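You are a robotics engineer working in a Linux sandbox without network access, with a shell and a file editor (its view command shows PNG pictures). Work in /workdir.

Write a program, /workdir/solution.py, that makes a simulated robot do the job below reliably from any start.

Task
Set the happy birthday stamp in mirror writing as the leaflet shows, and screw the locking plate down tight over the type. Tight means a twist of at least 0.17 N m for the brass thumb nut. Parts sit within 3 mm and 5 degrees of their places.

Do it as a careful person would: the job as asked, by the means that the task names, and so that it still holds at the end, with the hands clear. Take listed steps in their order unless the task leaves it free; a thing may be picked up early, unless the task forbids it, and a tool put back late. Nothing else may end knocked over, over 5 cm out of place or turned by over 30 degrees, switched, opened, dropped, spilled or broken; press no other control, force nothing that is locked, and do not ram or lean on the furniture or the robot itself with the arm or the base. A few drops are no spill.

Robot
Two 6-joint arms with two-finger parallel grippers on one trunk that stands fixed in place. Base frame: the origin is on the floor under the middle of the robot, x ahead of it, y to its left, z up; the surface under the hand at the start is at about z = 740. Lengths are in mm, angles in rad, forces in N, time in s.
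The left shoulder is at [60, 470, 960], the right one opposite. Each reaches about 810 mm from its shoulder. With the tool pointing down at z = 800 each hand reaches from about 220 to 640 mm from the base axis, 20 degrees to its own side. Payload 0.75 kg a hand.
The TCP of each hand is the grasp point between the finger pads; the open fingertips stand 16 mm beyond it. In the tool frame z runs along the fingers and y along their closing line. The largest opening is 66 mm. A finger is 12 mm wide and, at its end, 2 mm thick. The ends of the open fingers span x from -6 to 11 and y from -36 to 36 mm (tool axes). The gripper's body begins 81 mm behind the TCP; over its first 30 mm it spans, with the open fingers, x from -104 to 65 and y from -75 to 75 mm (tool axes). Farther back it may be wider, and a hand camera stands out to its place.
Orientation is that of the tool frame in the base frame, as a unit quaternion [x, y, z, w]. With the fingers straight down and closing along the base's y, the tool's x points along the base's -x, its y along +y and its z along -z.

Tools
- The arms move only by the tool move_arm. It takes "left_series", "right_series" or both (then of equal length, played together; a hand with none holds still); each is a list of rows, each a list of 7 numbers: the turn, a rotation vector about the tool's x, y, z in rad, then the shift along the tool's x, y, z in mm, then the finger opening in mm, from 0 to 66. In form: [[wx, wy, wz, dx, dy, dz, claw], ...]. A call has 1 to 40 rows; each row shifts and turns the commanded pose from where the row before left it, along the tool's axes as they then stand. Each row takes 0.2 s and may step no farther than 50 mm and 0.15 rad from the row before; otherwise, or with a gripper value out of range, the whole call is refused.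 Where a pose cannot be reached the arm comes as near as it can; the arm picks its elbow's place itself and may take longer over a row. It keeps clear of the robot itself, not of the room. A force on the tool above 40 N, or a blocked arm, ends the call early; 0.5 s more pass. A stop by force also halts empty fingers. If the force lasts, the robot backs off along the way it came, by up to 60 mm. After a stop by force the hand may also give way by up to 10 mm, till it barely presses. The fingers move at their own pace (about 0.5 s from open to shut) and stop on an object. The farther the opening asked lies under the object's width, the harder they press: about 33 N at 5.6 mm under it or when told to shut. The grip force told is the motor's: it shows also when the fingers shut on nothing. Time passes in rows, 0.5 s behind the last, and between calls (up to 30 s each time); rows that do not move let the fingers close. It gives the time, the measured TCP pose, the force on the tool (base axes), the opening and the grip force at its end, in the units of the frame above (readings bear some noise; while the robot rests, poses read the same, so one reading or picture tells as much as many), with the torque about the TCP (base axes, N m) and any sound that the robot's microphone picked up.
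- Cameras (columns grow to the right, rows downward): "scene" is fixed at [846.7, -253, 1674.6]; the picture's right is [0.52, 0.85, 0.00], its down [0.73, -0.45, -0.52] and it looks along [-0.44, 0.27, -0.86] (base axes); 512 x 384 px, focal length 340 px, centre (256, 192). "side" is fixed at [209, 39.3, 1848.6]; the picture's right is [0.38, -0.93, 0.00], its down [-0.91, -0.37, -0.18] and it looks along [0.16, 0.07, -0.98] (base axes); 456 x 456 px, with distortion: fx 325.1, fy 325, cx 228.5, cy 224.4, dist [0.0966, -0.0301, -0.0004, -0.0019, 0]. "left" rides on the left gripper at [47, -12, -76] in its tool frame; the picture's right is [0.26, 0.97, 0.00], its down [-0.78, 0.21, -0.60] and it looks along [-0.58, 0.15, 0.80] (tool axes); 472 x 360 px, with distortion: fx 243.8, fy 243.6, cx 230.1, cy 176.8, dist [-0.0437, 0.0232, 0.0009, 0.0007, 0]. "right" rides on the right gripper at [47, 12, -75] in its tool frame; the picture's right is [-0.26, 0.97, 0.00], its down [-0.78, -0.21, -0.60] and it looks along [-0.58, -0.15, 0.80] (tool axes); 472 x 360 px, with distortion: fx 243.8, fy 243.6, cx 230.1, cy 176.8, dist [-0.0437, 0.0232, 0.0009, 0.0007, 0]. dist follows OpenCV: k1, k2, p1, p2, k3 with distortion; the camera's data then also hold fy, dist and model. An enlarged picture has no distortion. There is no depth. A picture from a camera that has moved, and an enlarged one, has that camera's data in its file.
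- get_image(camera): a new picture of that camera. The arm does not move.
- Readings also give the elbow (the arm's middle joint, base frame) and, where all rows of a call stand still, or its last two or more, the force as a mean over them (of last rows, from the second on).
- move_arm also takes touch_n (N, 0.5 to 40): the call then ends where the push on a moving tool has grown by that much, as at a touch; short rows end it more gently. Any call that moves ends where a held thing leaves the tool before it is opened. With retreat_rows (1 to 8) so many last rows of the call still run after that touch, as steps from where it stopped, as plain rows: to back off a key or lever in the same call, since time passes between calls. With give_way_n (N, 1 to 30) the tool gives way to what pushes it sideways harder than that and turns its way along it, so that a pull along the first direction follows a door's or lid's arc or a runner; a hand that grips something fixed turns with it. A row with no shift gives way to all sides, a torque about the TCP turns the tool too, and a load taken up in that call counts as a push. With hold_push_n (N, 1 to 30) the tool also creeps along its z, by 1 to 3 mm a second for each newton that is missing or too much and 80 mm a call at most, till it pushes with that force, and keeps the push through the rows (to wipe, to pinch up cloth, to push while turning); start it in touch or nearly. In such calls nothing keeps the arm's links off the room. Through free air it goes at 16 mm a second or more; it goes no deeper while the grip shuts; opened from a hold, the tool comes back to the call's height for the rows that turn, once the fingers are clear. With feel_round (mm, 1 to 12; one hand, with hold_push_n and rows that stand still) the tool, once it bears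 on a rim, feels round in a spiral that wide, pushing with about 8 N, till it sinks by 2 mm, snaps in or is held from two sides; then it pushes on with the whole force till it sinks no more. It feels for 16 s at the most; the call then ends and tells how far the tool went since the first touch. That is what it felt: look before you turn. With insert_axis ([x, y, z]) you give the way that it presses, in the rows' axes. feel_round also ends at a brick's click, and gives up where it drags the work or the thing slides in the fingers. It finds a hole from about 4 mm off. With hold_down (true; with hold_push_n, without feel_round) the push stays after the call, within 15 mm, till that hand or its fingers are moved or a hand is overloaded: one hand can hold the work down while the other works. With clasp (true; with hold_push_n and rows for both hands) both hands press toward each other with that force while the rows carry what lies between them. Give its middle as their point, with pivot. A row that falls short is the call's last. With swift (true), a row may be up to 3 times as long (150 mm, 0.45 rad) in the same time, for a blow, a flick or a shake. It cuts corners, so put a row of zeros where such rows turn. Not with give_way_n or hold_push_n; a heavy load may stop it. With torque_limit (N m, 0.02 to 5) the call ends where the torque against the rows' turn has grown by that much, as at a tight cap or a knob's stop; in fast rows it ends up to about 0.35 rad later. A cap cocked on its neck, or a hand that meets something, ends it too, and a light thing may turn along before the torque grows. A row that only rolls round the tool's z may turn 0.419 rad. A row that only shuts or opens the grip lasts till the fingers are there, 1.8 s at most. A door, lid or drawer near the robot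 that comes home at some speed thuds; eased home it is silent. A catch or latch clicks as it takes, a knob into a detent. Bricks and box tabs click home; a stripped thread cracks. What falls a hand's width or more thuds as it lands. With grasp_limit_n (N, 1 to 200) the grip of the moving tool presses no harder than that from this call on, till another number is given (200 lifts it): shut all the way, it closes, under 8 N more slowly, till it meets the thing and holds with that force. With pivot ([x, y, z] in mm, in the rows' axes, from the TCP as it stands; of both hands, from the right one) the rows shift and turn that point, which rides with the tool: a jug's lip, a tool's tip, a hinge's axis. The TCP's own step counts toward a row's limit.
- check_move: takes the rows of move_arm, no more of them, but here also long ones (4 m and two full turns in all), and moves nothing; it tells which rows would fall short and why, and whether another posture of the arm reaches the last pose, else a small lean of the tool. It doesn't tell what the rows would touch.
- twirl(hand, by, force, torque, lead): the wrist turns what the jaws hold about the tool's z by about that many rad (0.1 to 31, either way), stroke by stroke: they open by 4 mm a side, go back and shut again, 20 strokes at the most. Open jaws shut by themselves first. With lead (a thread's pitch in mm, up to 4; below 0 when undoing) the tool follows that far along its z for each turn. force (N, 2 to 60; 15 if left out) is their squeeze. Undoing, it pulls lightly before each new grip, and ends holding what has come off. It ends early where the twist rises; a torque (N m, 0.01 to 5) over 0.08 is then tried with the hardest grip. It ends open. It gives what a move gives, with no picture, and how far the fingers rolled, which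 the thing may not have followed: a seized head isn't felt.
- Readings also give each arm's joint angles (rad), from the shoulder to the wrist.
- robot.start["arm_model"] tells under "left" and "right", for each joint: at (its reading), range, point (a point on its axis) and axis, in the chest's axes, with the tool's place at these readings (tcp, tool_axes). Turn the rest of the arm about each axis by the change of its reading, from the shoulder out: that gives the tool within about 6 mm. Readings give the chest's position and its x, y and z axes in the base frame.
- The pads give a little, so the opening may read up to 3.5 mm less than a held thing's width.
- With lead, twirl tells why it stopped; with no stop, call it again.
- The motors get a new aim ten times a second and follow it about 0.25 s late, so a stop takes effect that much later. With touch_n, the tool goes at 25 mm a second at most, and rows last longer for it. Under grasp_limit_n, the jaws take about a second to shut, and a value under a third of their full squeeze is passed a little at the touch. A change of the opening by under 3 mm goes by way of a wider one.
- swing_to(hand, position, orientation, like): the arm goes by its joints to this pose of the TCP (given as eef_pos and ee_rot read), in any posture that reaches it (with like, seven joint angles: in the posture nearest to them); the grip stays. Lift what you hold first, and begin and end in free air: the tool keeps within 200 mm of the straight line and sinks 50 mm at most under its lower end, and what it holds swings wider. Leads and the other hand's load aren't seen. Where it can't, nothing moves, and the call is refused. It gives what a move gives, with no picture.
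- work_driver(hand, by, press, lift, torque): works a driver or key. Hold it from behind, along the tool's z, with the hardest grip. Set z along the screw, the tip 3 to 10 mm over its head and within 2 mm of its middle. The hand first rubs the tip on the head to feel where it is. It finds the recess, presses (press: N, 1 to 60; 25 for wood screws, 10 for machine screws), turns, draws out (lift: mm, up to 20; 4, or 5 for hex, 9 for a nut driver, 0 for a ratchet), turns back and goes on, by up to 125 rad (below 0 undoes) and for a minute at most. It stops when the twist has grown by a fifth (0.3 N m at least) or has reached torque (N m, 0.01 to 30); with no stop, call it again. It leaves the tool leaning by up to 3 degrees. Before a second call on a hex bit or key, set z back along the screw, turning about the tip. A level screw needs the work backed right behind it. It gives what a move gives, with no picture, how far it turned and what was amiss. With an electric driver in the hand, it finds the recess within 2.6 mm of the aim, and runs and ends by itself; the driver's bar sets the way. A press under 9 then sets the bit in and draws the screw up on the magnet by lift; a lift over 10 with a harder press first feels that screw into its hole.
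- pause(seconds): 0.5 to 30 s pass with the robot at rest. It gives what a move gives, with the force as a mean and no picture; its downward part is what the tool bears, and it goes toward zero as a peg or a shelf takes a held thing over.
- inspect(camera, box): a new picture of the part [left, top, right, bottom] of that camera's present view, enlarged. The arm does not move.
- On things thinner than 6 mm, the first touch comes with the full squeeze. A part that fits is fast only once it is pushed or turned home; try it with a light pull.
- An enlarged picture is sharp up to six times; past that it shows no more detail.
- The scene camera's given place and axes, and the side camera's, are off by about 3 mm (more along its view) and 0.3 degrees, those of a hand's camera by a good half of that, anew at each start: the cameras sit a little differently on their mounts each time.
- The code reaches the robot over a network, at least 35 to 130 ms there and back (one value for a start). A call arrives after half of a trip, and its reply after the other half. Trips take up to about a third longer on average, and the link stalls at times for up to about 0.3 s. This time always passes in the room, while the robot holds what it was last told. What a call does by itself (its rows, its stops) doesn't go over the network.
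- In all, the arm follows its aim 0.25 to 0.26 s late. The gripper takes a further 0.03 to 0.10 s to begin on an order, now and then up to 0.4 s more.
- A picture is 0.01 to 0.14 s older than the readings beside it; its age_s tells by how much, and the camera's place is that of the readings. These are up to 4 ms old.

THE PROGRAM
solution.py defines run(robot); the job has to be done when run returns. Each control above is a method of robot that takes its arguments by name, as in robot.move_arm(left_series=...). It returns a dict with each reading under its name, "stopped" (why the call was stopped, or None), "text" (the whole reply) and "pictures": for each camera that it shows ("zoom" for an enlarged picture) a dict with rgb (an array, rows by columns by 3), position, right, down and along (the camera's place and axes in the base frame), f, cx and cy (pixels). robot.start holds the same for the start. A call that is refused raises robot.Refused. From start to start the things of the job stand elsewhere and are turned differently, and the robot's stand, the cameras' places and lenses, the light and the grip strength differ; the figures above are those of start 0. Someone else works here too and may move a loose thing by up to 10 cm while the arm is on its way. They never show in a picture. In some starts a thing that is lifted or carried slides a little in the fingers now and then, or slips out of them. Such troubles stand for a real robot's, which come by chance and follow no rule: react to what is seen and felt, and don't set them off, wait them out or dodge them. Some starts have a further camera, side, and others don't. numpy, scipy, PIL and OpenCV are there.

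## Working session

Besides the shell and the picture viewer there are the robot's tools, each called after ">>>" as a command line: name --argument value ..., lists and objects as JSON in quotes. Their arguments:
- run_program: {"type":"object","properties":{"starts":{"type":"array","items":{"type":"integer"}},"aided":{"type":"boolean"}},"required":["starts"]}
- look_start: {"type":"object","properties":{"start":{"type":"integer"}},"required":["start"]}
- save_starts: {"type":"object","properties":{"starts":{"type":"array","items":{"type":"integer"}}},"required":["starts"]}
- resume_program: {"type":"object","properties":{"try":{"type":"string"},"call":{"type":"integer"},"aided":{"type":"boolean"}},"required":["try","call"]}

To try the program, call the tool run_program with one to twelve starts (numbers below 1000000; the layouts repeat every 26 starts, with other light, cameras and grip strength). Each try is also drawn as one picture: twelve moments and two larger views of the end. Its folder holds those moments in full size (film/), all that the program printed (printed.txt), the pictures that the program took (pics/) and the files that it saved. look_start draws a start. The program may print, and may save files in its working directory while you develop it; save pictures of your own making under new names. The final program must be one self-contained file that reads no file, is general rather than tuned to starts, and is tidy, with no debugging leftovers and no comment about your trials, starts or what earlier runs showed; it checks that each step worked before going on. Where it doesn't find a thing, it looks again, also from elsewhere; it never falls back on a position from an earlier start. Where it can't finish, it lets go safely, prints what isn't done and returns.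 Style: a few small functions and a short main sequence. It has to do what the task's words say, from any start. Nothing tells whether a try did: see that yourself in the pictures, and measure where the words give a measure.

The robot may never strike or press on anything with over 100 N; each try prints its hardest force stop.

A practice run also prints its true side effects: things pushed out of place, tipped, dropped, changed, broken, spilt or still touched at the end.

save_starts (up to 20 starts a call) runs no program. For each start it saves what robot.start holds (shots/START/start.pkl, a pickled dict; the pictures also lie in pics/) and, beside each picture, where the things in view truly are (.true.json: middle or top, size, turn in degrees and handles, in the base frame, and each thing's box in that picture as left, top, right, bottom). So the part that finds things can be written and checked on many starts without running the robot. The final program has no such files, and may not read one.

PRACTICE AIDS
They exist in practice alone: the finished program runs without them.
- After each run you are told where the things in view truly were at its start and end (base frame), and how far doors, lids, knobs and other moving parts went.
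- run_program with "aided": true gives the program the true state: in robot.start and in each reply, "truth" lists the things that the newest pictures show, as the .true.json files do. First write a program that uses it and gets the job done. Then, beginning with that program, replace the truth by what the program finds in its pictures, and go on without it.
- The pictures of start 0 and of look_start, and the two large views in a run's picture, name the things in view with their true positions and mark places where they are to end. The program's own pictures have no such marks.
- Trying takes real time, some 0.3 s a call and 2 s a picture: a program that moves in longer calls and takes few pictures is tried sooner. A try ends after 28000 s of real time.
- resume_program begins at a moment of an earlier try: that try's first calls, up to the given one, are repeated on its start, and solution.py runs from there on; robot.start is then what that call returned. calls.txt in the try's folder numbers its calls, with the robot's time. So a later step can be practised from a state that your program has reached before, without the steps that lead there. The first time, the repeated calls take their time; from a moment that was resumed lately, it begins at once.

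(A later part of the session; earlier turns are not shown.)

```bash
cd /workdir; cat src/a_geom.py src/b_vision.py src/c_things.py
```

```text
import itertools

import cv2
import numpy as np
from scipy.optimize import least_squares
from scipy.spatial.transform import Rotation

X, Y, Z = np.eye(3)
DOWN = np.diag([-1.0, 1.0, -1.0])
rad, norm = np.radians, np.linalg.norm


# ---------------------------------------------------------------- poses (4 x 4, mm)

def rot(vector):
    return cv2.Rodrigues(np.asarray(vector, float))[0]


def frame(turn=np.eye(3), place=(0, 0, 0)):
    pose = np.eye(4)
    pose[:3, :3], pose[:3, 3] = turn, place
    return pose


def shift(*place):
    return frame(place=place)


def spin(vector):
    return frame(rot(vector))


def inv(pose):
    return frame(pose[:3, :3].T, -pose[:3, :3].T @ pose[:3, 3])


def apply(pose, points):
    return np.asarray(points, float) @ pose[:3, :3].T + pose[:3, 3]


def twist(step):
    return frame(rot(step[3:]), step[:3])


def untwist(pose):
    turn = pose[:3, :3]
    sine = (turn - turn.T)[[2, 0, 1], [1, 2, 0]] / 2
    angle = np.arctan2(norm(sine), (np.trace(turn) - 1) / 2)
    vector = sine / np.sinc(angle / np.pi) if angle < 3 else cv2.Rodrigues(turn.copy())[0].ravel()
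    return np.r_[pose[:3, 3], vector]


def heading(pose):
    return np.arctan2(pose[1, 0], pose[0, 0])


# ---------------------------------------------------------------- pictures and wire models

TONES = np.array([[0.33, 0.34, 0.33], [1, -1, 0], [0.35, 0.35, -0.7]], "f4")
FINGER = [[(x, y, z) for x, z, inner, outer in part for y in (inner, outer)] for part in (
    [(-4.5, 16.5, 0, 3), (8.3, 15, 0, 3), (26, -47, 6, 21), (-14, -60, 5, 21)],
    [(22, -45, 7, 21), (30, -52, 8, 23), (34, -60, 9, 23), (30, -68, 9, 23), (-14, -68, 8, 23), (-14, -50, 7, 21)])]


def camera_pose(picture):
    axes = np.array([picture[k] for k in ("right", "down", "along")], float).T
    left, _, right = np.linalg.svd(axes)
    return frame(left @ right, picture["position"])


def zoom_box(picture, pose, point, zoom):
    """The part of a camera's picture that shows a point enlarged."""
    size, local = np.array(picture["rgb"].shape[1::-1]), apply(inv(pose), point)
    half = size / np.clip(zoom, 1, 6) / 2
    middle = np.clip([picture["cx"], picture["cy"]] + picture["f"] * local[:2] / local[2], half, size - half)
    return [round(v) for v in np.r_[middle - half, middle + half]]


def sample(image, pixels, how=cv2.INTER_LINEAR):
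    shape = pixels.shape[:-1]
    grid = pixels.reshape(shape[0], -1, 2).astype("f4")
    return cv2.remap(image, grid, None, how).reshape(shape + image.shape[2:])


class View:
    """An undistorted picture, its camera's pose, its gradients and where nothing blocks the sight."""

    def __init__(self, picture, pose):
        self.rgb, self.pose, self.focal = picture["rgb"], pose, picture["f"]
        self.centre = np.array([picture["cx"], picture["cy"]])
        self.size = np.array(self.rgb.shape[1::-1])
        tone = self.rgb.astype("f4") @ TONES.T
        level = cv2.GaussianBlur(tone[..., 0], (0, 0), 3)[..., None] + 12
        self.gx, self.gy = (cv2.Scharr(tone, -1, *d, scale=1 / 32) / level for d in ((1, 0), (0, 1)))
        self.open = np.pad(np.ones(self.size[::-1] - 6, "u1"), 3)
        self.fields, self.blocks = {}, []

    def pixels(self, local):
        return self.centre + self.focal * local[..., :2] / np.maximum(local[..., 2:], 1)

    def project(self, points):
        return self.pixels(apply(inv(self.pose), points))

    def on_level(self, pixel, height):
        ray = self.pose[:3, :3] @ np.r_[(pixel - self.centre) / self.focal, 1]
        return self.pose[:3, 3] + ray * (height - self.pose[2, 3]) / ray[2]

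    def clear(self, pixels):
        return sample(self.open, pixels[:, None], cv2.INTER_NEAREST)[:, 0] > 0

    def hide(self, points, hidden=True):
        cv2.fillConvexPoly(self.open, cv2.convexHull(self.project(points).astype("i4")), int(not hidden))

    def from_above(self, middle, half, scale):
        """The picture redrawn square to the table, round a point, at `scale` pixels a millimetre."""
        size, pose = int(2 * half * scale), frame(np.diag([1.0, -1, -1]), self.pose[:3, 3])
        local = apply(inv(pose), middle)
        focal, centre = scale * local[2], size / 2 - scale * local[:2]
        rays = np.dstack([*np.meshgrid(np.arange(size) - centre[0], np.arange(size) - centre[1]), np.full((size, size), focal)])
        pixels = self.pixels(rays @ pose[:3, :3] @ self.pose[:3, :3])
        view = View({"rgb": sample(self.rgb, pixels), "f": focal, "cx": centre[0], "cy": centre[1]}, pose)
        view.open &= sample(self.open, pixels, cv2.INTER_NEAREST)
        return view

    def spots(self, scale):
        """Pixels with sharp edges of several directions round them; `scale` is in pixels a millimetre."""
        xx, xy, yy = (self.gx ** 2).sum(2), (self.gx * self.gy).sum(2), (self.gy ** 2).sum(2)
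        sharp = np.maximum((xx + yy) ** 0.5 - cv2.GaussianBlur((xx + yy) ** 0.5, (0, 0), 2.5), 0)
        weight = self.open * sharp ** 2 / (sharp ** 2 + 0.012 ** 2) / (xx + yy + 1e-9)
        xx, xy, yy = (cv2.GaussianBlur(weight * t, (0, 0), 6.5 * scale) for t in (xx, xy, yy))
        corner = (xx + yy) / 2 - np.hypot((xx - yy) / 2, xy)
        peaks = np.argwhere((corner == cv2.dilate(corner, np.ones((2 * int(8 * scale) + 1,) * 2))) & (corner > 0.045))
        return peaks[np.argsort(-corner[tuple(peaks.T)]), ::-1]

    def field(self, blur, border):
        """How near each pixel is to an edge of each of twelve directions."""
        if (blur, border) not in self.fields:
            a, b = (self.gx ** 2 - self.gy ** 2).sum(2), 2 * (self.gx * self.gy).sum(2)
            strength, angle = np.hypot(a, b) ** 0.5, np.arctan2(b, a) / 2
            grid = np.dstack(np.meshgrid(*map(np.arange, self.size)))
            step = np.dstack([np.cos(angle), np.sin(angle)])
            ridge = (strength >= sample(strength, grid + step)) & (strength >= sample(strength, grid - step))
            edge = ridge * self.open * strength ** 2 / (strength ** 2 + 0.02 ** 2)
            block = np.ones((2 * int(blur / 1.5) + 1,) * 2)
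            layers = [edge * np.maximum(np.cos(2 * angle - k * np.pi / 6), 0) ** 3 for k in range(12)]
            layers = np.array([cv2.GaussianBlur(cv2.dilate(e.astype("f4"), block), (0, 0), blur / 2) for e in layers])
            self.fields[blur, border] = np.pad(layers - layers.mean(0), ((0,), (border,), (border,)))
        return self.fields[blur, border]


class Shape:
    """Points on a thing's edges, and the boxes that hide them. Signed edges are brighter on their left."""

    def __init__(self, lines, boxes, step, signed=()):
        points, ways, flags = [], [], []
        for i, (a, b) in enumerate(np.array([*lines, *signed], float)):
            n = max(1, round(norm(b - a) / step))
            points += list(a + np.outer((np.arange(n) + 0.5) / n, b - a))
            ways += [(b - a) / norm(b - a)] * n
            flags += [i >= len(lines)] * n
        self.points, self.ways, self.signed = np.array(points), np.array(ways), np.array(flags)
        self.boxes = np.array(boxes, float) + [[0.12], [-0.12]]
        self.corners = np.concatenate([corners_of(box) for box in boxes])
        self.middle = (self.corners.min(0) + self.corners.max(0)) / 2

    def seen(self, view, pose):
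        """The visible points: index, pixel, direction in the picture, place before the camera."""
        relative = inv(view.pose) @ pose
        hidden = np.zeros(len(self.points), bool)
        for place, boxes in [(pose, self.boxes), *view.blocks]:
            points = apply(inv(place) @ pose, self.points)
            cuts = (boxes[:, :, None] - points) / (apply(inv(place), view.pose[:3, 3]) - points + 1e-6)
            hidden |= (cuts.max(1).min(-1) > np.maximum(cuts.min(1).max(-1), 0)).any(0)
        local = apply(relative, self.points)
        pixels = view.pixels(local)
        along = view.pixels(local + 0.1 * self.ways @ relative[:3, :3].T) - pixels
        length = norm(along, axis=1)
        k = np.flatnonzero(~hidden & (local[:, 2] > 20) & (length * local[:, 2] > 0.025 * view.focal))
        return k, pixels[k], along[k] / length[k, None], local[k]


def corners_of(box):
    return np.array(list(itertools.product(*zip(*box))), float)


def box_lines(box):
    corners = corners_of(box)
    return [(corners[i], corners[i | bit]) for i in range(8) for bit in (1, 2, 4) if not i & bit]


def loop(corners):
    return list(zip(corners, [*corners[1:], corners[0]]))


def rectangle(x0, x1, y0, y1, z):
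    return loop([(x0, y0, z), (x1, y0, z), (x1, y1, z), (x0, y1, z)])


def circle(radius, z, x=0, n=16):
    return [(x + radius * np.cos(a), radius * np.sin(a), z) for a in np.arange(n) * 2 * np.pi / n]


def nearest_edges(view, pixels, along, reach, signed):
    """For each model point: the normal, the distance along it to a fitting edge, and that edge's quality."""
    normal, steps = along[:, ::-1] * [-1, 1], np.arange(-reach - 1, reach + 1.01, 0.5)
    grid = (pixels[:, None, None] + normal[:, None, None] * steps[:, None, None]
            + along[:, None, None] * np.array([[-2.0], [0], [2]]))
    gx, gy = (sum(np.moveaxis(sample(g, grid), 2, 0)) / 3 for g in (view.gx, view.gy))
    nx, ny = normal[:, 0, None, None], normal[:, 1, None, None]
    across = gx * nx + gy * ny
    strength = norm(across, axis=2) * ~(signed[:, None] & (across[..., 0] > 0))
    middle = strength[:, 1:-1]
    quality = np.maximum(middle - 2 * norm(gx * ny - gy * nx, axis=2)[:, 1:-1], 0)
    quality = quality / (quality + 0.02) * (middle >= strength[:, :-2]) * (middle > strength[:, 2:])
    quality *= sample(view.open, grid[:, 1:-1, 1], cv2.INTER_NEAREST)
    i, j = np.arange(len(pixels)), np.argmax(quality * np.exp(-0.5 * (steps[1:-1] / (0.6 * reach)) ** 2), 1)
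    a, b, c = strength[i, j], strength[i, j + 1], strength[i, j + 2]
    return normal, steps[j + 1] + np.clip(0.25 * (a - c) / np.minimum(a - 2 * b + c, -1e-6), -0.5, 0.5), quality[i, j]


def measure(shape, view, pose, reach):
    k, pixels, along, local = shape.seen(view, pose)
    clear = view.clear(pixels) if len(k) else []
    if not any(clear):
        return np.zeros((0, 6)), np.zeros(0), np.zeros(0), k[:0]
    k, local = k[clear], local[clear]
    normal, gap, quality = nearest_edges(view, pixels[clear], along[clear], reach, shape.signed[k])
    slope = np.c_[normal, -(normal * local[:, :2]).sum(1) / local[:, 2]] * view.focal / local[:, 2:]
    slope = slope @ view.pose[:3, :3].T @ pose[:3, :3]
    return np.c_[slope, np.cross(shape.points[k], slope)], gap, quality, k


def fit(shape, view, pose, spread=(20, 20, 20, 0.2, 0.2, 0.2), reaches=(6, 4, 3, 2, 2), axes=np.eye(3)):
    """Draws the model onto the picture's edges, free by `spread` along and about `axes`. Gives the fit (0 to 1) and pose."""
    root = np.kron(np.eye(2), axes.T @ pose[:3, :3]) / np.array(spread)[:, None]
    first, prior = pose, root.T @ root
    for reach in reaches:
        slopes, gaps, quality, _ = measure(shape, view, pose, reach)
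        pull, step = prior @ untwist(inv(first) @ pose), np.zeros(6)
        for _ in range(3):
            weighted = slopes.T * quality / (1 + ((gaps - slopes @ step) / (0.35 * reach)) ** 2) * 2 / reach ** 2
            step = np.linalg.solve(weighted @ slopes + prior, weighted @ gaps - pull)
        pose = pose @ twist(step)
    hits = quality * np.exp(-0.5 * ((gaps - slopes @ step) / (0.4 * reaches[-1])) ** 2)
    return hits.sum() / max(len(hits), len(shape.points) / 8), pose


def support(shape, view, pose):
    """The share of a model's edges that the picture shows, with most weight on the side where it shows fewest."""
    k, pixels, along, _ = shape.seen(view, pose)
    if len(k) < 20:
        return 0
    normal, gaps, quality = nearest_edges(view, pixels, along, 2, shape.signed[k])
    outward = normal * np.sign((normal * (pixels - view.project(apply(pose, shape.middle)))).sum(1))[:, None]
    sides = np.maximum(outward @ np.array(circle(1, 0, n=12))[:, :2].T, 0) ** 2
    shares = quality * np.exp(-0.5 * (gaps / 0.8) ** 2) @ sides / (np.where(view.clear(pixels), 1, 0.6) @ sides + 0.01 * len(k))
    return (shares.min() + np.median(shares)) / 2 * (sides.mean(0).min() > 0.03)


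def search(shape, view, poses, reach, blur, keep):
    """Slides the model at each pose over the picture, by up to `reach` pixels, and gives the best poses."""
    stride = max(1, int(blur / 1.4))
    reach = stride * int(np.ceil(reach / stride))
    field = view.field(blur, 2 * reach + 1)
    windows = np.lib.stride_tricks.sliding_window_view(field, (2 * reach + 1,) * 2, (1, 2))[..., ::stride, ::stride]
    found = []
    for pose in poses:
        k, pixels, along, local = shape.seen(view, pose)
        near = ((pixels > -reach) & (pixels < view.size + reach - 1)).all(1)
        if near.sum() < 10:
            continue
        layer = np.round(np.arctan2(along[near, 1], along[near, 0]) * 12 / np.pi + 6).astype(int) % 12
        column, row = np.round(pixels[near]).astype(int).T + reach + 1
        scores = windows[layer, row, column].sum(0) / len(k)
        middle = local[near].mean(0)
        slide = np.array(np.unravel_index(scores.argmax(), scores.shape))[::-1] * stride - reach
        found.append((scores.max(), shift(*view.pose[:3, :2] @ slide * middle[2] / view.focal) @ pose))
    return [pose for _, pose in sorted(found, key=lambda f: -f[0])[:keep]]


def best(results):
    return max(results, key=lambda result: result[0], default=(0, None))


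# ---------------------------------------------------------------- the things

TABLE, BOARD, RIM, FLOOR, STUD_TOP = 740, 749, 16, 12, 38
LEAFLET_STEPS = [["leaf", "flower", "H", "A", "P"], ["P", "Y", "flower", "leaf"], ["B", "I", "R", "T"], ["H", "D", "A", "Y"]]
POCKETS = [((n - 1) * 8.4 - i * 16.8, y) for n, y in ((9, 16.8), (8, -16.8)) for i in range(n)]
STUDS = (112, -112)
STROKES = {
    "P": [[(4, -5), (4, 5), (-1.5, 5), (-3.5, 3.7), (-3.5, 0.7), (-1.5, -0.5), (4, -0.5)]],
    "Y": [[(-4, 5), (0, -0.2), (4, 5)], [(0, -0.2), (0, -5)]],
    "B": [[(-1.5, 0.3), (-4, -1.3), (-4, -3.4), (-2, -5), (4, -5), (4, 5), (-1.5, 5), (-3.2, 3.6), (-3.2, 1.5), (-1.5, 0.3),
           (4, 0.3)]],
    "I": [[(-2.6, 5), (2.6, 5)], [(0, 5), (0, -5)], [(-2.6, -5), (2.6, -5)]],
    "H": [[(-4, -5), (-4, 5)], [(4, -5), (4, 5)], [(-4, 0), (4, 0)]],
    "A": [[(-4.1, -5), (0, 5), (4.1, -5)], [(-2.7, -2), (2.7, -2)]],
    "R": [[(4, -5), (4, 5), (-1.5, 5), (-3.5, 3.7), (-3.5, 0.8), (-1.5, -0.4), (4, -0.4)], [(-0.3, -0.5), (-4, -5)]],
    "T": [[(-4, 5), (4, 5)], [(0, 5), (0, -5)]],
    "D": [[(4, -5), (4, 5), (-0.5, 5), (-4, 2.3), (-4, -2.3), (-0.5, -5), (4, -5)]],
    "leaf": [[(0, -5), (x, -2), (x, 2), (0, 5)] for x in (-2.4, -1.2, 0, 1.2, 2.4)],
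    "flower": [[p[:2] + np.array(q[:2]) for q in circle(0.9, 0, n=7)] for p in circle(3.5, 0, n=12)[1::2]] + [[(0, -0.4), (0, 0.4)]]}
SYMMETRIC = ("H", "I", "leaf", "flower")

TYPE_BOXES = [[(-7, -11, 0), (7, 11, 6)], [(-7, -7.5, 6), (7, 7.5, 30)], [(-6.2, -6.7, 30), (6.2, 6.7, 32)]]
TYPE = Shape(box_lines(TYPE_BOXES[0]) + box_lines(TYPE_BOXES[1]) + rectangle(-6.2, 6.2, -6.7, 6.7, 32), TYPE_BOXES, 1.5)
NUT = Shape([line for z in (0, 10) for line in loop(circle(12.6, z, n=40)) + loop(circle(4.1, z, n=14))],
            [[(-x, -y, 0), (x, y, 10)] for x, y, _ in circle(12.6, 0, n=24)[1:6]], 3)
HOLDER = Shape(rectangle(-127, 127, -34.6, 34.6, RIM)[1:],
               [[(-127, -34.6, 0), (127, 34.6, RIM)]] + [[(x - 3, -3, RIM), (x + 3, 3, STUD_TOP)] for x in STUDS], 4,
               rectangle(-99.2, 99.2, -34, -29.8, RIM + 0.5)
               + [(b, a) for x, y in POCKETS for a, b in rectangle(x - 7.65, x + 7.65, y - 11.6, y + 11.6, RIM)])
PLATE = Shape([line for z in (0, 4) for line in rectangle(-126, 126, -29, 29, z) + rectangle(-76.2, 76.2, 8.7, 24.9, z)
               + rectangle(-76.2, 76.2, -24.9, -8.7, z)] + [line for x in STUDS for line in loop(circle(3.9, 4, x, 8))],
              [[(-126, -29, 0), (-76.2, 29, 4)], [(76.2, -29, 0), (126, 29, 4)], [(-126, -8.7, 0), (126, 8.7, 4)],
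               [(-126, 24.9, 0), (126, 29, 4)], [(-126, -29, 0), (126, -24.9, 4)]], 4)
WORK_BOARD = Shape(rectangle(-160, 160, -340, 340, 0), [[(-160, -340, -9), (160, 340, 0)]], 8)
LEAFLET = Shape(rectangle(0, 297, -210, 210, 0) + rectangle(197, 229, 73, 194, 0) + rectangle(27, 60, -195, -73, 0)
                + rectangle(104, 140, 83, 200, 0), [[(0, -210, -3), (297, 210, 0)]], 6)
```

```bash
cd /workdir; cat src/d_arm.py src/e_calib.py src/f_find.py
```

```text
# ---------------------------------------------------------------- the arms

JOINTS = [0, 1, 3, 4, 5, 6]
LINKS = np.array([(0, 0, 0), (59.55, 0, 300), (0, 0, 300), (0, 0, 0), (0, 0, 0), (0, 0, 199.7)])
SAG = np.array([0, 4.1, 3, 12, 8, 0]) * 1e-5           # rad per mm of the hand's lever
FRICTION = np.array([4.7, 11.6, 6.7, 1.3, 1.2, 6.5]) * 1e-3


def quaternion(pose):
    vector = untwist(pose)[3:]
    return [*map(float, vector * np.sinc(norm(vector) / 2 / np.pi) / 2), float(np.cos(norm(vector) / 2))]


class Arm:
    """One arm. Poses are true ones: `offset` and `mount` hold what calibration found."""

    def __init__(self, robot, name):
        model = robot.start["arm_model"][name]
        self.robot, self.name, self.side = robot, name, 1 if name == "right" else -1
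        self.shoulder = np.add(model["point"][1], np.round(robot.start["chest position"]))
        self.limits = np.array(model["range"])[JOINTS].T
        self.offset, self.way, self.claw, self.parked = np.zeros(6), np.zeros(6), 66, False
        self.read(robot.start)
        self.aim, self.lens = self.joints, robot.start["pictures"][name]
        self.mount = self.nominal_mount = inv(self.pose) @ camera_pose(self.lens)
        self.normal = np.tile(np.eye(2) * 2, (6, 1, 1))
        self.moment = 2 * np.c_[SAG * 300, FRICTION]

    def read(self, reply):
        self.joints = np.array(reply[self.name + "_joint angles"])[JOINTS]
        self.gap, self.pose = reply[self.name + "_finger_gap"], self.chain(self.joints + self.offset)[0]
        return reply

    def chain(self, joints):
        """The tool's pose, and each joint's axis and place."""
        turn, place, axes, places = np.eye(3), self.shoulder, [], []
        for angle, axis, link in zip(joints, (Z * self.side, Y, Y, Z * self.side, Y, Z * self.side), LINKS):
            axes.append(turn @ axis)
            places.append(place)
            turn = turn @ rot(axis * angle)
            place = place + turn @ link
        return frame(turn, place), np.array(axes), np.array(places)

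    def solutions(self, poses):
        """The joint readings for many tool poses, and the room left: mm of reach, or centiradians of a joint."""
        wrist, upper = poses[:, :3, 3] - LINKS[5, 2] * poses[:, :3, 2] - self.shoulder, norm(LINKS[1])
        span, crook = norm(wrist, axis=1), np.arctan2(LINKS[1, 0], LINKS[1, 2])
        waist, bend = np.arctan2(wrist[:, 1], wrist[:, 0]), np.arccos(np.minimum((span ** 2 - upper ** 2 - 9e4) / (600 * upper), 1))
        lift = np.arccos(wrist[:, 2] / span) - np.arctan2(300 * np.sin(bend), upper + 300 * np.cos(bend))
        hand = Rotation.from_euler("ZY", np.c_[waist, lift + bend]).inv().as_matrix() @ poses[:, :3, :3]
        joints = np.c_[self.side * waist, lift - crook, bend + crook, self.side * np.arctan2(hand[:, 1, 2], hand[:, 0, 2]),
                       np.arccos(hand[:, 2, 2]), self.side * np.arctan2(hand[:, 2, 1], -hand[:, 2, 0])] - self.offset
        angles = np.c_[joints - self.limits[0], self.limits[1] - joints, 1.8 - abs(joints[:, 3]), joints[:, 4] - 0.25]
        return joints, np.c_[upper + 300 - span, span - 130, 100 * angles - 3].min(1)

    def solve(self, pose, margin=1):
        joints, room = self.solutions(pose[None])
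        return joints[0] if room[0] > margin else None

    def drag(self, joints):
        """What pulls each joint off its aim: the hand's lever and the way it last turned."""
        pose, axes, places = self.chain(joints)
        return np.c_[np.cross(axes, apply(pose, -110 * Z) - places)[:, 2] / 300, self.way]

    def gains(self):
        return np.linalg.solve(self.normal, self.moment[..., None])[..., 0]

    def play(self, aims, claw=None, **options):
        """Sends joint aims as rows, one row each unless it is too long."""
        self.claw, self.parked, rows = self.claw if claw is None else claw, False, []
        for start, end in zip([self.aim, *aims], aims):
            step = untwist(inv(self.chain(start)[0]) @ self.chain(end)[0])
            n = 1 + int(max(norm(step[:3]) / 48, norm(step[3:]) / 0.145))
            rows += [[*map(float, np.r_[step[3:], rot(-step[3:] * k / n) @ step[:3]] / n), self.claw] for k in range(n)]
        self.aim = aims[-1]
        for i in range(0, len(rows), 40):
            reply = self.read(self.robot.move_arm(**{self.name + "_series": rows[i:i + 40]}, **options))
            if reply["stopped"]:
                say("stopped", reply["stopped"])
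                self.aim = self.joints
                break
        return reply

    def follow(self, path, claw=None, pace=40, **options):
        """Goes through joint readings, easing out, with aims that allow for sag and friction."""
        path = np.array([self.joints, *path])
        fine = np.concatenate([np.linspace(a, b, 4, endpoint=False) for a, b in zip(path, path[1:])] + [path[-1:]])
        poses = [self.chain(joints)[0] for joints in fine]
        steps = np.array([untwist(inv(a) @ b) for a, b in zip(poses, poses[1:])])
        rows = np.r_[0, np.cumsum(np.maximum(norm(steps[:, :3], axis=1) / pace, norm(steps[:, 3:], axis=1) / 0.125))]
        ease = min(1, rows[-1]) * np.array([0.4, 0.1, 0])
        marks = np.r_[np.linspace(0, max(rows[-1] - 1, 0), int(np.ceil(rows[-1])))[1:], rows[-1] - ease]
        gains, anchor, aims = self.gains(), self.joints.copy(), []
        for joints in np.array([np.interp(marks, rows, column) for column in fine.T]).T:
            turning = abs(joints - anchor) > 0.002
            self.way[turning], anchor[turning] = np.sign(joints - anchor)[turning], joints[turning]
            if not aims:
                aims.append(self.joints + (self.drag(self.joints) * gains).sum(1))
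            aims.append(joints + (self.drag(joints) * gains).sum(1))
        reply = self.play(aims, claw, **options)
        if not reply["stopped"] and pace >= 40 and abs(self.joints - path[-1]).max() < 0.03:
            drag = self.drag(self.joints) * (abs(path[-1] - path[-2]) > 0.01)[:, None]
            self.normal += drag[:, :, None] * drag[:, None]
            self.moment += drag * (self.aim - self.joints)[:, None]
        return reply

    def straight(self, start, end):
        """Joint readings along the straight line between two tool poses, as far as it is in reach."""
        step = untwist(inv(start) @ end)
        n = 1 + int(max(norm(step[:3]) / 12, norm(step[3:]) / 0.1))
        joints, room = self.solutions(np.array([start @ twist(step * k / n) for k in range(1, n + 1)]))
        return list(joints[room > -8]) or [self.joints]

    def line(self, pose, claw=None, pace=15, **options):
        return self.follow(self.straight(self.pose, pose), claw, pace, **options)

    def rates(self, point):
        """How a point on the tool shifts and turns with each joint."""
        _, axes, places = self.chain(self.joints + self.offset)
        return np.c_[np.cross(axes, point - places), axes].T

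    def inch(self, change, rows=2, claw=None):
        """Turns some joints by a little; the others' aims go to where friction holds them best."""
        way = np.sign(change) * (abs(change) > 3e-4)
        start, self.way = self.aim + (way - self.way) * self.gains()[:, 1], way
        return self.play([start + change * k / rows for k in range(rows + 1)], claw)

    def trim(self, point, step, turn=0.0, sink=0.0):
        """Joint changes that move a point on the tool sideways and turn it, by the wrist, and sink it, by the shoulder."""
        rates, change = self.rates(point), np.zeros(6)
        change[1] = -sink / rates[2, 1]
        change[3:] = np.linalg.solve(rates[[0, 1, 5], 3:], np.r_[step[:2], turn] - rates[[0, 1, 5], 1] * change[1])
        return np.clip(change, -0.08, 0.08)

    def resync(self):
        """Sets the commanded pose anew, in free air."""
        pose = self.chain(self.aim)[0]
        self.read(self.robot.swing_to(hand=self.name, position=pose[:3, 3].tolist(), orientation=quaternion(pose)))

    def grip(self, claw, **options):
        return self.play([self.aim] * 2, claw, **options)

    def look(self, point, zoom):
        """An enlarged picture round a point, with the fingers masked."""
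        camera = self.pose @ self.mount
        reply = self.robot.inspect(camera=self.name, box=zoom_box(self.lens, camera, point, zoom))
        view = View(reply["pictures"]["zoom"], camera)
        for side, part in itertools.product((1, -1), FINGER):
            view.hide(apply(self.pose, (part + Y * (self.gap / 2 + 0.3)) * [1, side, 1]))
        return view

    def vantage(self, point, distance, yaw=0.0):
        """The steepest pose in reach from which the camera sees a point above the fingers."""
        home = np.cross(Z, self.shoulder - point)
        for lean in rad(np.arange(0, 70, 5)):
            turn = rot(home / norm(home) * lean) @ rot(Z * yaw) @ np.array([Y, X, -Z])
            pose = frame(turn, point) @ shift(0, 0, -distance) @ spin(-0.4 * X) @ inv(self.mount)
            if self.solve(pose, 8) is not None:
                return pose
        return None

    def home(self):
        return frame(DOWN, self.shoulder + [200, -40 * self.side, 40])


# ---------------------------------------------------------------- the large things, and calibration on the holder

def fixed_views(robot, point, width):
    """Enlarged pictures of the fixed cameras, about `width` mm wide at the point."""
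    views = []
    for name in sorted(set(robot.start["pictures"]) & {"scene", "side"}):
        picture = robot.start["pictures"][name]
        pose = camera_pose(picture)
        zoom = picture["rgb"].shape[0] * norm(pose[:3, 3] - point) / picture["f"] / width
        views.append(View(robot.inspect(camera=name, box=zoom_box(picture, pose, point, zoom))["pictures"]["zoom"], pose))
    return views


def anywhere(shape, view, middle, yaws, reach, base=np.eye(4)):
    """A large thing up to `reach` mm from `middle`, at one of the yaws: fit and pose."""
    poses = [shift(*middle) @ spin(Z * yaw) @ base for yaw in rad(yaws)]
    half = reach + np.ptp(shape.corners, axis=0).max() / 2
    above = view.from_above(apply(poses[0], shape.middle), half, 230 / half)
    poses = search(shape, above, poses, int(reach * 230 / half), 2.6, 6)
    if shape is HOLDER:
        poses = [p @ spin(Z * turn) @ shift(8.4 * k, 0, 0) for p in poses for turn in (0, np.pi) for k in range(-2, 3)]
        poses = search(shape, above, poses, 3, 1.5, 10)
    return best(fit(shape, view, pose, (6, 6, 1.5, 0.01, 0.01, 0.05), (4, 3, 2)) for pose in poses)


def level(pose, height):
    return shift(*pose[:2, 3], height) @ spin(Z * heading(pose))


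def holder_near(view, guess, rough):
    """The holder where it is expected; `rough` if the arm is not calibrated yet."""
    sight = guess[:3, 3] - view.pose[:3, 3]
    poses = [shift(*sight * k) @ guess @ spin(Z * yaw) for k in ((-0.06, -0.03, 0, 0.03, 0.06) if rough else (0,))
             for yaw in rad(np.arange(-10, 10.1, 1.25) if rough else (-1.5, 0, 1.5))]
    found = best(fit(HOLDER, view, p) for p in search(HOLDER, view, poses, 60 if rough else 16, 3, 6 if rough else 2))
    if found[1] is None or not rough:
        return found
    return best([found] + [fit(HOLDER, view, found[1] @ shift(x, 0, 0)) for x in (-16.8, 16.8)])


def adjust(arms, sightings, guess):
    """Joint offsets, camera mounts and the holder's place that explain all sightings of the holder."""
    spread = np.r_[np.tile([0.05] * 6 + [1.5] * 3 + [0.004] * 3, 2), 7, 7, 0.015]

    def unpack(x):
        x = x * spread
        for arm, part in zip(arms, x[:24].reshape(2, 12)):
            arm.offset, arm.mount = part[:6], arm.nominal_mount @ twist(part[6:])
            arm.pose = arm.chain(arm.joints + arm.offset)[0]
        return guess @ shift(*x[24:26], 0) @ spin(Z * x[26])

    def misfit(x):
        back = inv(unpack(x))
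        return np.concatenate([x, *(untwist(back @ arm.chain(joints + arm.offset)[0] @ arm.mount @ seen)
                                    / [0.8, 0.8, 1.2, 0.015, 0.006, 0.005] for arm, joints, seen in sightings)])

    result = least_squares(misfit, np.zeros(27), loss="soft_l1", f_scale=2, ftol=1e-4)
    STATE["resid"] = result.fun[27:].reshape(-1, 6)
    return unpack(result.x)


def calibrate(arms, guess):
    """Looks at the holder from several sides with each hand. Gives the holder's pose."""
    holder, sightings = guess, []
    for arm in arms:
        count = 0
        for yaw, distance in ((0, 230), (0.3, 180), (1.5, 170), (2.9, 190), (-0.6, 150), (-1.7, 170), (-2.8, 190), (0.8, 240)):
            middle = apply(holder, Z * RIM)
            pose = arm.vantage(middle, distance, heading(holder) % np.pi - np.pi / 2 + yaw * arm.side)
            if pose is None or count == 6:
                continue
            arm.follow([arm.solve(pose)])
            view = arm.look(middle, distance / 160)
            score, seen = holder_near(view, holder, count < 2)
            note("cal", view, [(HOLDER, seen)], score)
            if score > 0.35:
                sightings.append((arm, arm.joints, inv(view.pose) @ seen))
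                holder, count = adjust(arms, sightings, guess), count + 1
        arm.follow([arm.solve(arm.home())])
        arm.parked = True
    return holder


# ---------------------------------------------------------------- finding and reading the small parts

def turns(tilts, span, step):
    return [rot(Z * yaw) @ rot(rad(tilt)) for tilt in tilts for yaw in rad(np.arange(0, span, step))]


ATTITUDES = [  # the likeliest first: shape, orientations, how firmly these are known
    (TYPE, turns([0 * X], 180, 10), 0.02), (NUT, [np.eye(3)], 0.02), (TYPE, turns([90 * Y, 98 * X], 360, 10), 0.02),
    (NUT, turns([25 * X, 45 * X, 65 * X, 85 * X], 360, 20), 0.2),
    (TYPE, turns([k * axis for k in (25, 50, 72, 112) for axis in (X, Y)], 360, 12) + turns([180 * X], 180, 10), 0.2)]


def sharpened(image):
    return cv2.GaussianBlur(image, (0, 0), 1) - 0.8 * cv2.GaussianBlur(image, (0, 0), SG)


SG = 7


def glyph_image(name):
    image = np.zeros((201, 201), "u1")
    cv2.polylines(image, [np.round(np.array(line) * 15 + 100).astype("i4") for line in STROKES[name]], False, 255, 23)
    return sharpened(cv2.resize(image, (67, 67), interpolation=cv2.INTER_AREA).astype("f4"))[4:-4, 4:-4]


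GLYPHS = {name: glyph_image(name) for name in STROKES}


def read_glyph(view, pose):
    """How surely a type's face is read (0 to 1), its name, and its pose turned so that the glyph is upright."""
    steps, sight = np.arange(-34, 35) / 5, apply(inv(pose), view.pose[:3, 3]) - 33 * Z
    pixels = view.project(apply(pose, np.dstack([*np.meshgrid(steps, steps), np.full((69, 69), 32.9)])))
    if sight[2] < 0.35 * norm(sight) or view.clear(pixels.reshape(-1, 2)).mean() < 0.9:
        return 0, None, pose
    ink = sharpened(-np.log(sample(view.rgb, pixels).min(2) + np.float32(10)))
    found = sorted((cv2.matchTemplate(np.rot90(ink, k).copy(), image, cv2.TM_CCOEFF_NORMED).max(), name, k)
                   for name, image in GLYPHS.items() for k in range(2 if name in SYMMETRIC else 4))
    score, name, k = found[-1]
    return score, name, pose @ spin(Z * k * np.pi / 2)


def identify(view, pixel, ground, reach, attitudes=ATTITUDES):
    """The type or nut that lies within `reach` mm of a pixel: fit, shape and pose."""
    found = []
    for shape, orientations, firm in attitudes:
        poses = []
        for turn in orientations:
            height = ground - ((shape.corners - shape.middle) @ turn[2]).min()
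            poses.append(frame(turn, view.on_level(pixel, height)) @ shift(*-shape.middle))
        scale = view.focal / apply(inv(view.pose), view.on_level(pixel, ground))[2]
        for pose in search(shape, view, poses, 8 * round(reach * scale / 8), max(3, round(scale * 1.2)), 3):
            pose = fit(shape, view, pose, (8, 8, 6, firm, firm, 0.2))[1]
            found.append((support(shape, view, pose) - firm / 5, shape, pose))
        if best(found)[0] > 0.52:
            break
    return max(found, key=lambda f: f[0], default=(0, None, None))
```

```bash
cd /workdir; cat src/g_world.py src/h_plan.py
```

```text
# ---------------------------------------------------------------- what lies where

class Thing:
    def __init__(self, shape, pose, name=None):
        self.shape, self.pose, self.name, self.score = shape, pose, name, 0

    def middle(self):
        return apply(self.pose, self.shape.middle)

    def corners(self):
        return apply(self.pose, self.shape.corners)


class Relief:
    """The height of what stands on the table, on a 1 mm grid: as it is, and widened by 2, 6 and 20 mm."""

    def __init__(self, solids):
        height = np.full((1600, 1100), TABLE, "i2")
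        for corners in sorted(solids, key=lambda corners: corners[:, 2].max()):
            hull = cv2.convexHull(np.round((corners[:, :2] + [0, 800]) * 8).astype("i4"))
            cv2.fillConvexPoly(height, hull, round(corners[:, 2].max()), shift=3)
        self.maps = [cv2.dilate(height, np.ones((2 * margin + 1,) * 2)) for margin in (0, 2, 5, 20)]

    def depth(self, points, margin):
        """How deep the deepest of the points is in it."""
        column, row = np.moveaxis(np.clip(points[..., :2] + [0.5, 800.5], 0, [1099, 1599]).astype(int), -1, 0)
        return (self.maps[margin][row, column] - points[..., 2]).max(-1)


class Bench:
    """All that is known of the work. `things` are the loose parts, `placed` those that are in the holder."""

    def __init__(self, robot):
        self.robot, self.arms = robot, [Arm(robot, name) for name in ("right", "left")]
        self.things, self.placed, self.load = [], [], None
        self.holder = self.board = self.leaflet = self.battens = None

    def ground(self, point):
        return BOARD if (abs(apply(inv(self.board), point)[:2]) < (160, 340)).all() else TABLE

    def relief(self, without=None):
        solids = [corners_of([(0, -700, 0), (190, 700, 850)]), apply(self.board, WORK_BOARD.corners)]
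        solids += [apply(self.leaflet, corners_of([(x, -215, 0), (x + 9, 215, 0)])) for x in range(0, 297, 9)]
        solids += [apply(self.battens, corners_of([(x - 6, -44, -8), (x + 6, 44, 0)])) for x in (-90, 90)]
        things = [Thing(HOLDER, self.holder)] + [Thing(t.shape, self.holder @ t.pose) for t in self.placed]
        for thing in things + [t for t in self.things if t is not without]:
            solids += list(thing.corners().reshape(-1, 8, 3))
        return Relief(solids)

    def travel(self, arm, pose, claw=None):
        """Takes a hand to a pose in free air, over all that is in the way; the other arm goes home first."""
        for other in self.arms:
            if other is not arm and not other.parked:
                self.fly(other, other.home(), 66)
                other.parked = True
        return self.fly(arm, pose, claw)

    def fly(self, arm, pose, claw):
        relief, points = self.relief(), hand_points(np.array([20.0]), 23)[0]
        if self.load and self.load[0] is arm:
            points = np.r_[points, apply(self.load[1].pose, np.r_[self.load[1].shape.points, self.load[1].shape.corners])]
        end = arm.solutions(pose[None])[0][0]
        path = np.linspace(arm.joints, end, 2 + int(abs(end - arm.joints).max() / 0.08))
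        for joints in path:
            for _ in range(4):
                hand = apply(arm.chain(joints + arm.offset)[0], points)
                lack = max(relief.depth(hand, 3) + 12, BOARD + 45 - hand[:, 2].min())
                joints[1] -= max(lack, 0) / norm(hand[0, :2] - arm.shoulder[:2])
        return arm.follow([*path, end], claw)

    def look_at(self, arm, point, zoom):
        """A hand's picture, in which the holder and what is in it block the sight."""
        view = arm.look(point, zoom)
        boxes = [apply(t.pose, box) + [[-0.7], [0.7]] for t in self.placed if t.shape is TYPE for box in t.shape.boxes]
        view.blocks = [(self.holder, np.array([*HOLDER.boxes, *boxes]))]
        return view

    def update(self, thing, view, score, pose):
        score += view.focal / norm(pose[:3, 3] - view.pose[:3, 3]) / 10
        if thing.shape is TYPE:
            sure, name, turned = read_glyph(view, pose)
            if sure > 0.72 and abs(turned[:3, 0] @ pose[:3, 0]) > 0.5:
                thing.name, thing.pose, thing.score = name, turned, score
                return
            if thing.name and pose[:3, 0] @ thing.pose[:3, 0] < 0:
                pose = pose @ spin(Z * np.pi)
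        if score > thing.score:
            thing.pose, thing.score = pose @ shift(0, 0, 10) @ spin(X * np.pi) if thing.shape is NUT and pose[2, 2] < 0 else pose, score

    def observe(self, view, reach=18, besides=None):
        """Enters the types and nuts that a picture shows."""
        clear, scale = view.open.copy(), view.focal / norm(view.on_level(view.size / 2, BOARD) - view.pose[:3, 3])
        for shape, pose in [(HOLDER, self.holder), (LEAFLET, self.leaflet @ shift(12, 0, 0)), (PLATE, self.battens)]:
            view.hide(apply(pose, shape.corners * [1.03, 1.1 if shape is not LEAFLET else 1, 1]))
        for thing in [besides] if besides else []:
            view.hide(apply(thing.pose, (thing.shape.corners - thing.shape.middle) * 1.3 + thing.shape.middle))
        spots, view.open, done = view.spots(min(scale, 3)), clear, []
        for pixel in spots[:12]:
            point = view.on_level(pixel, BOARD + 10)
            if apply(inv(self.board), point)[0] < -215 or any(norm(pixel - other) < 14 * scale for other in done):
                continue
            score, shape, pose = identify(view, pixel, self.ground(point), reach)
            if score > 0.36:
                middle = apply(pose, shape.middle)
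                done.append(view.project(middle))
                near = [t for t in self.things if t.shape is shape and norm((t.middle() - middle)[:2]) < 17]
                if not near:
                    near = [Thing(shape, pose, "nut" if shape is NUT else None)]
                    self.things += near
                self.update(near[0], view, score, pose)
        note("observe", view, [(t.shape, t.pose) for t in self.things])

    def visit(self, point, distance):
        """Looks at a place with the nearer hand."""
        for arm in sorted(self.arms, key=lambda arm: norm(arm.shoulder - point)):
            pose = arm.vantage(point, distance)
            if pose is not None:
                self.travel(arm, pose, 66)
                return self.observe(self.look_at(arm, point, 2.4 if distance > 200 else 1.6))

    def tiles(self):
        """Places that cover the table, in an order that is quick to go through."""
        return [apply(self.board, (x, side * y, 15)) for side in (-1, 1) for i, y in enumerate((410, 245, 80))
                for x in (-145, -25, 95, 215)[::(-1) ** i]]


# ---------------------------------------------------------------- grasps and plans

HOVER = 42
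FINGER_POINTS = np.array([(x, side, side * k, 16 - up, 2 + 0.29 * min(up, 64)) for up in np.r_[0:30:2.5, 30:96:8]
                          for x in np.linspace(-4 - 0.16 * up, 7.5 + 0.27 * up, 4) for side in (1, -1) for k in (0, 0.5, 1)])
BODY_POINTS = np.array([(x, y, z) for x in np.linspace(-104, 65, 14) for y in np.linspace(-75, 75, 13) for z in (-77, -125)
                        if z > -100 or abs(y) == 75 or x in (-104, 65)])


def hand_points(widths, play):
    """Points on the hand, for each width, while the fingers open from it by `play` a side."""
    x, side, share, z, thick = FINGER_POINTS.T
    y = side * (widths[:, None] / 2 - 0.6) + share * (np.minimum(play, 33.6 - widths[:, None] / 2) + thick)
    fingers = np.stack(np.broadcast_arrays(x, y, z), -1)
    return np.concatenate([fingers, np.broadcast_to(BODY_POINTS, (len(widths), *BODY_POINTS.shape))], 1)


class Grasps:
    """Ways to hold a thing: the tool's pose on it, its width there, a cost, and a further cost for fitting it so."""

    def __init__(self, entries):
        point, closing, approach, depth, along, self.widths, self.costs, self.final = map(np.array, zip(*entries))
        self.poses = np.array([frame(np.c_[np.cross(c, a), c, a], p) @ shift(-x, 0, d - 16)
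                               for p, c, a, d, x in zip(point, closing, approach, depth, along)])


def leaning(closing, degrees):
    return rot(closing * rad(degrees)) @ -Z


def tip_depth(reach, degrees):
    """How far the tips go past a point if their lower corner is to be `reach` below it."""
    return (reach - 5.75 * abs(np.sin(rad(degrees)))) / np.cos(rad(degrees))


GRASPS = {
    TYPE: Grasps([(23 * Z, c, leaning(c, a), depth, 2.2 + x, 14 + abs(c[1]), (8 - depth) / 4 + abs(x) / 10,
                   (a / 20) ** 2 + max(0, a - 5) / 2 if c[1] and abs(a) <= 40 and depth > 4 else np.inf)
                  for c in (X, -X, Y, -Y) for a in range(-130, 131, 10) for depth in (8, 5, 2)
                  for x in ((0, -2, 2) if c[1] and abs(a) <= 30 else (0,))]
                 + [(16.6 * Z, c, rot(Z * rad(a)) @ X, depth, 2.2, 33.3, 4 - depth / 4, np.inf)
                    for c in (Z, -Z) for a in range(0, 360, 15) for depth in (5, 2)]),
    NUT: Grasps([(5 * Z, c, leaning(c, a), tip_depth(3.6, a), 0.0, 25.2, 0, (a / 4) ** 2 if abs(a) <= 20 else np.inf)
                 for c in np.array(circle(1, 0, n=24)) for a in (0, 10, -10, 20, -20, 30, -30, 42, -42, 55, -55)]),
    PLATE: Grasps([((x, 0, 2), c, leaning(c, a), tip_depth(4.5, a), 1.7, 58, (x / 25) ** 2, 0)
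                   for c in (Y, -Y) for a in range(-55, 56, 5) for x in (0, 20, -20, 40, -40, 60, -60)])}


def backed(tool):
    """The pose from which a tool comes in along its fingers."""
    return tool @ shift(0, 0, HOVER / tool[2, 2])


def rate(bench, relief, shape, pose, play, slack=0):
    """The cost of each grasp, for each arm, on a thing at a pose, and the tool's poses; `slack` turns these by some degrees."""
    grasps = GRASPS[shape]
    tools = pose @ grasps.poses
    tips, turn = tools[:, :3, 3] + 12 * tools[:, :3, 2], spin(Z * rad(slack))
    tools = turn @ tools
    tools[:, :3, 3] += tips - apply(turn, tips)
    tilt, roll = np.arccos(np.clip(-tools[:, 2, 2], -1, 1)), np.arcsin(np.clip(tools[:, 2, 1], -1, 1))
    room = np.array([np.minimum(*(arm.solutions(shift(0, 0, up) @ tools)[1] for up in (0, HOVER))) for arm in bench.arms])
    costs = np.where((room > 4) & (tilt < 1.1) & (abs(roll) < 0.45), np.maximum(25 - room, 0) ** 2 / 150, np.inf)
    costs += grasps.costs + (tilt / 0.5) ** 2 + (roll / 0.15) ** 2 + (slack / 8) ** 2
    k = np.flatnonzero(np.isfinite(costs).any(0))
    points = hand_points(grasps.widths[k], play) @ tools[k, :3, :3].transpose(0, 2, 1) + tools[k, None, :3, 3]
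    hit, close, near = (relief.depth(points, margin) for margin in range(3))
    costs[:, k] += 30 * np.clip(hit, 0, 4) + 2 * np.clip(close + 1, 0, 1.5) + 0.4 * np.clip(near + 2.5, 0, 2.5)
    return costs, tools


def standing(shape, turn, point):
    """A thing's pose with its middle over a point and its lowest corner at that point's height."""
    return frame(turn, point - Z * ((shape.corners - shape.middle) @ turn[2]).min()) @ shift(*-shape.middle)


def free_spots(bench, relief):
    """Free places on the board: the best for both arms, and for each of them."""
    grid = apply(bench.board, [(x, y, 0) for x in range(-130, 131, 10) for y in range(-310, 311, 10)])
    ring = np.array(circle(14, 0) + circle(26, 10))
    grid = grid[relief.depth(grid[:, None] + ring * [0.3, 0.3, 0], 3) < 1]
    crowd = 25 * (relief.depth(grid[:, None] + ring * [1, 1, 0] + 12 * Z, 3) > 0)
    spans = np.array([norm(grid[:, :2] - arm.shoulder[:2], axis=1) for arm in bench.arms])
    spots = []
    for cost in (spans.max(0), spans.max(0), *np.maximum(spans, 440)):
        taken = sum(1000 * (norm(grid - spot, axis=1) < 45) for spot in spots)
        spots.append(grid[np.argmin(cost + crowd + taken + spans.max(0) / 20)])
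    return spots


def plan(bench, thing, goals):
    """The next move that brings a thing toward one of the goals, or upright if there is none.

    Gives cost, arm, the tool's pose for taking it, the grasp's number, where to put it, and whether that is a goal.
    """
    relief, shape = bench.relief(thing), thing.shape
    lowest = min(thing.corners(), key=lambda corner: corner[2])
    drop = bench.ground(lowest) - lowest[2] if shape is not PLATE else 0
    drop *= abs(drop) < 12
    ways = [rate(bench, relief, shape, shift(0, 0, drop) @ thing.pose, 10, slack) for slack in (0, 12, -12, 24, -24)[:3 if shape is PLATE else 5]]
    here = np.min([costs for costs, _ in ways], 0)
    stops = [(goal, rate(bench, relief, shape, goal, 5.5)[0] + GRASPS[shape].final, 0) for goal in goals]

    def cheapest(costs, stops):
        return min(((costs + there).min() + rest, i) for i, (_, there, rest) in enumerate(stops)) if stops else (0, 0)

    lying = [level_turn(thing.pose[:3, :3])] if shape is TYPE else []
    for attitudes, enough in (([np.eye(3)], 16), (lying, 60)):
        if shape is PLATE or stops and cheapest(here, stops)[0] < enough:
            break
        poses = [standing(shape, rot(Z * yaw) @ turn, spot) for spot in free_spots(bench, relief) for turn in attitudes
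                 for yaw in rad(np.arange(0, 360, 30))]
        ratings = [rate(bench, relief, shape, pose, 8)[0] for pose in poses]
        stops += [(pose, costs, 8 + cheapest(costs, stops)[0]) for pose, costs in zip(poses, ratings)]
    cost, i = cheapest(here, stops)
    arm, k = np.unravel_index(np.argmin(here + stops[i][1]), here.shape)
    tools = min(ways, key=lambda way: way[0][arm, k])[1]
    return cost, bench.arms[arm], shift(0, 0, -drop) @ tools[k], k, stops[i][0], i < len(goals)


def level_turn(turn):
    """The way of lying flat that is nearest to a type's orientation."""
    return max((rot(rad(tilt)) for tilt in (90 * Y, -90 * Y, 98 * X, -98 * X)), key=lambda flat: flat[2] @ turn[2])
```

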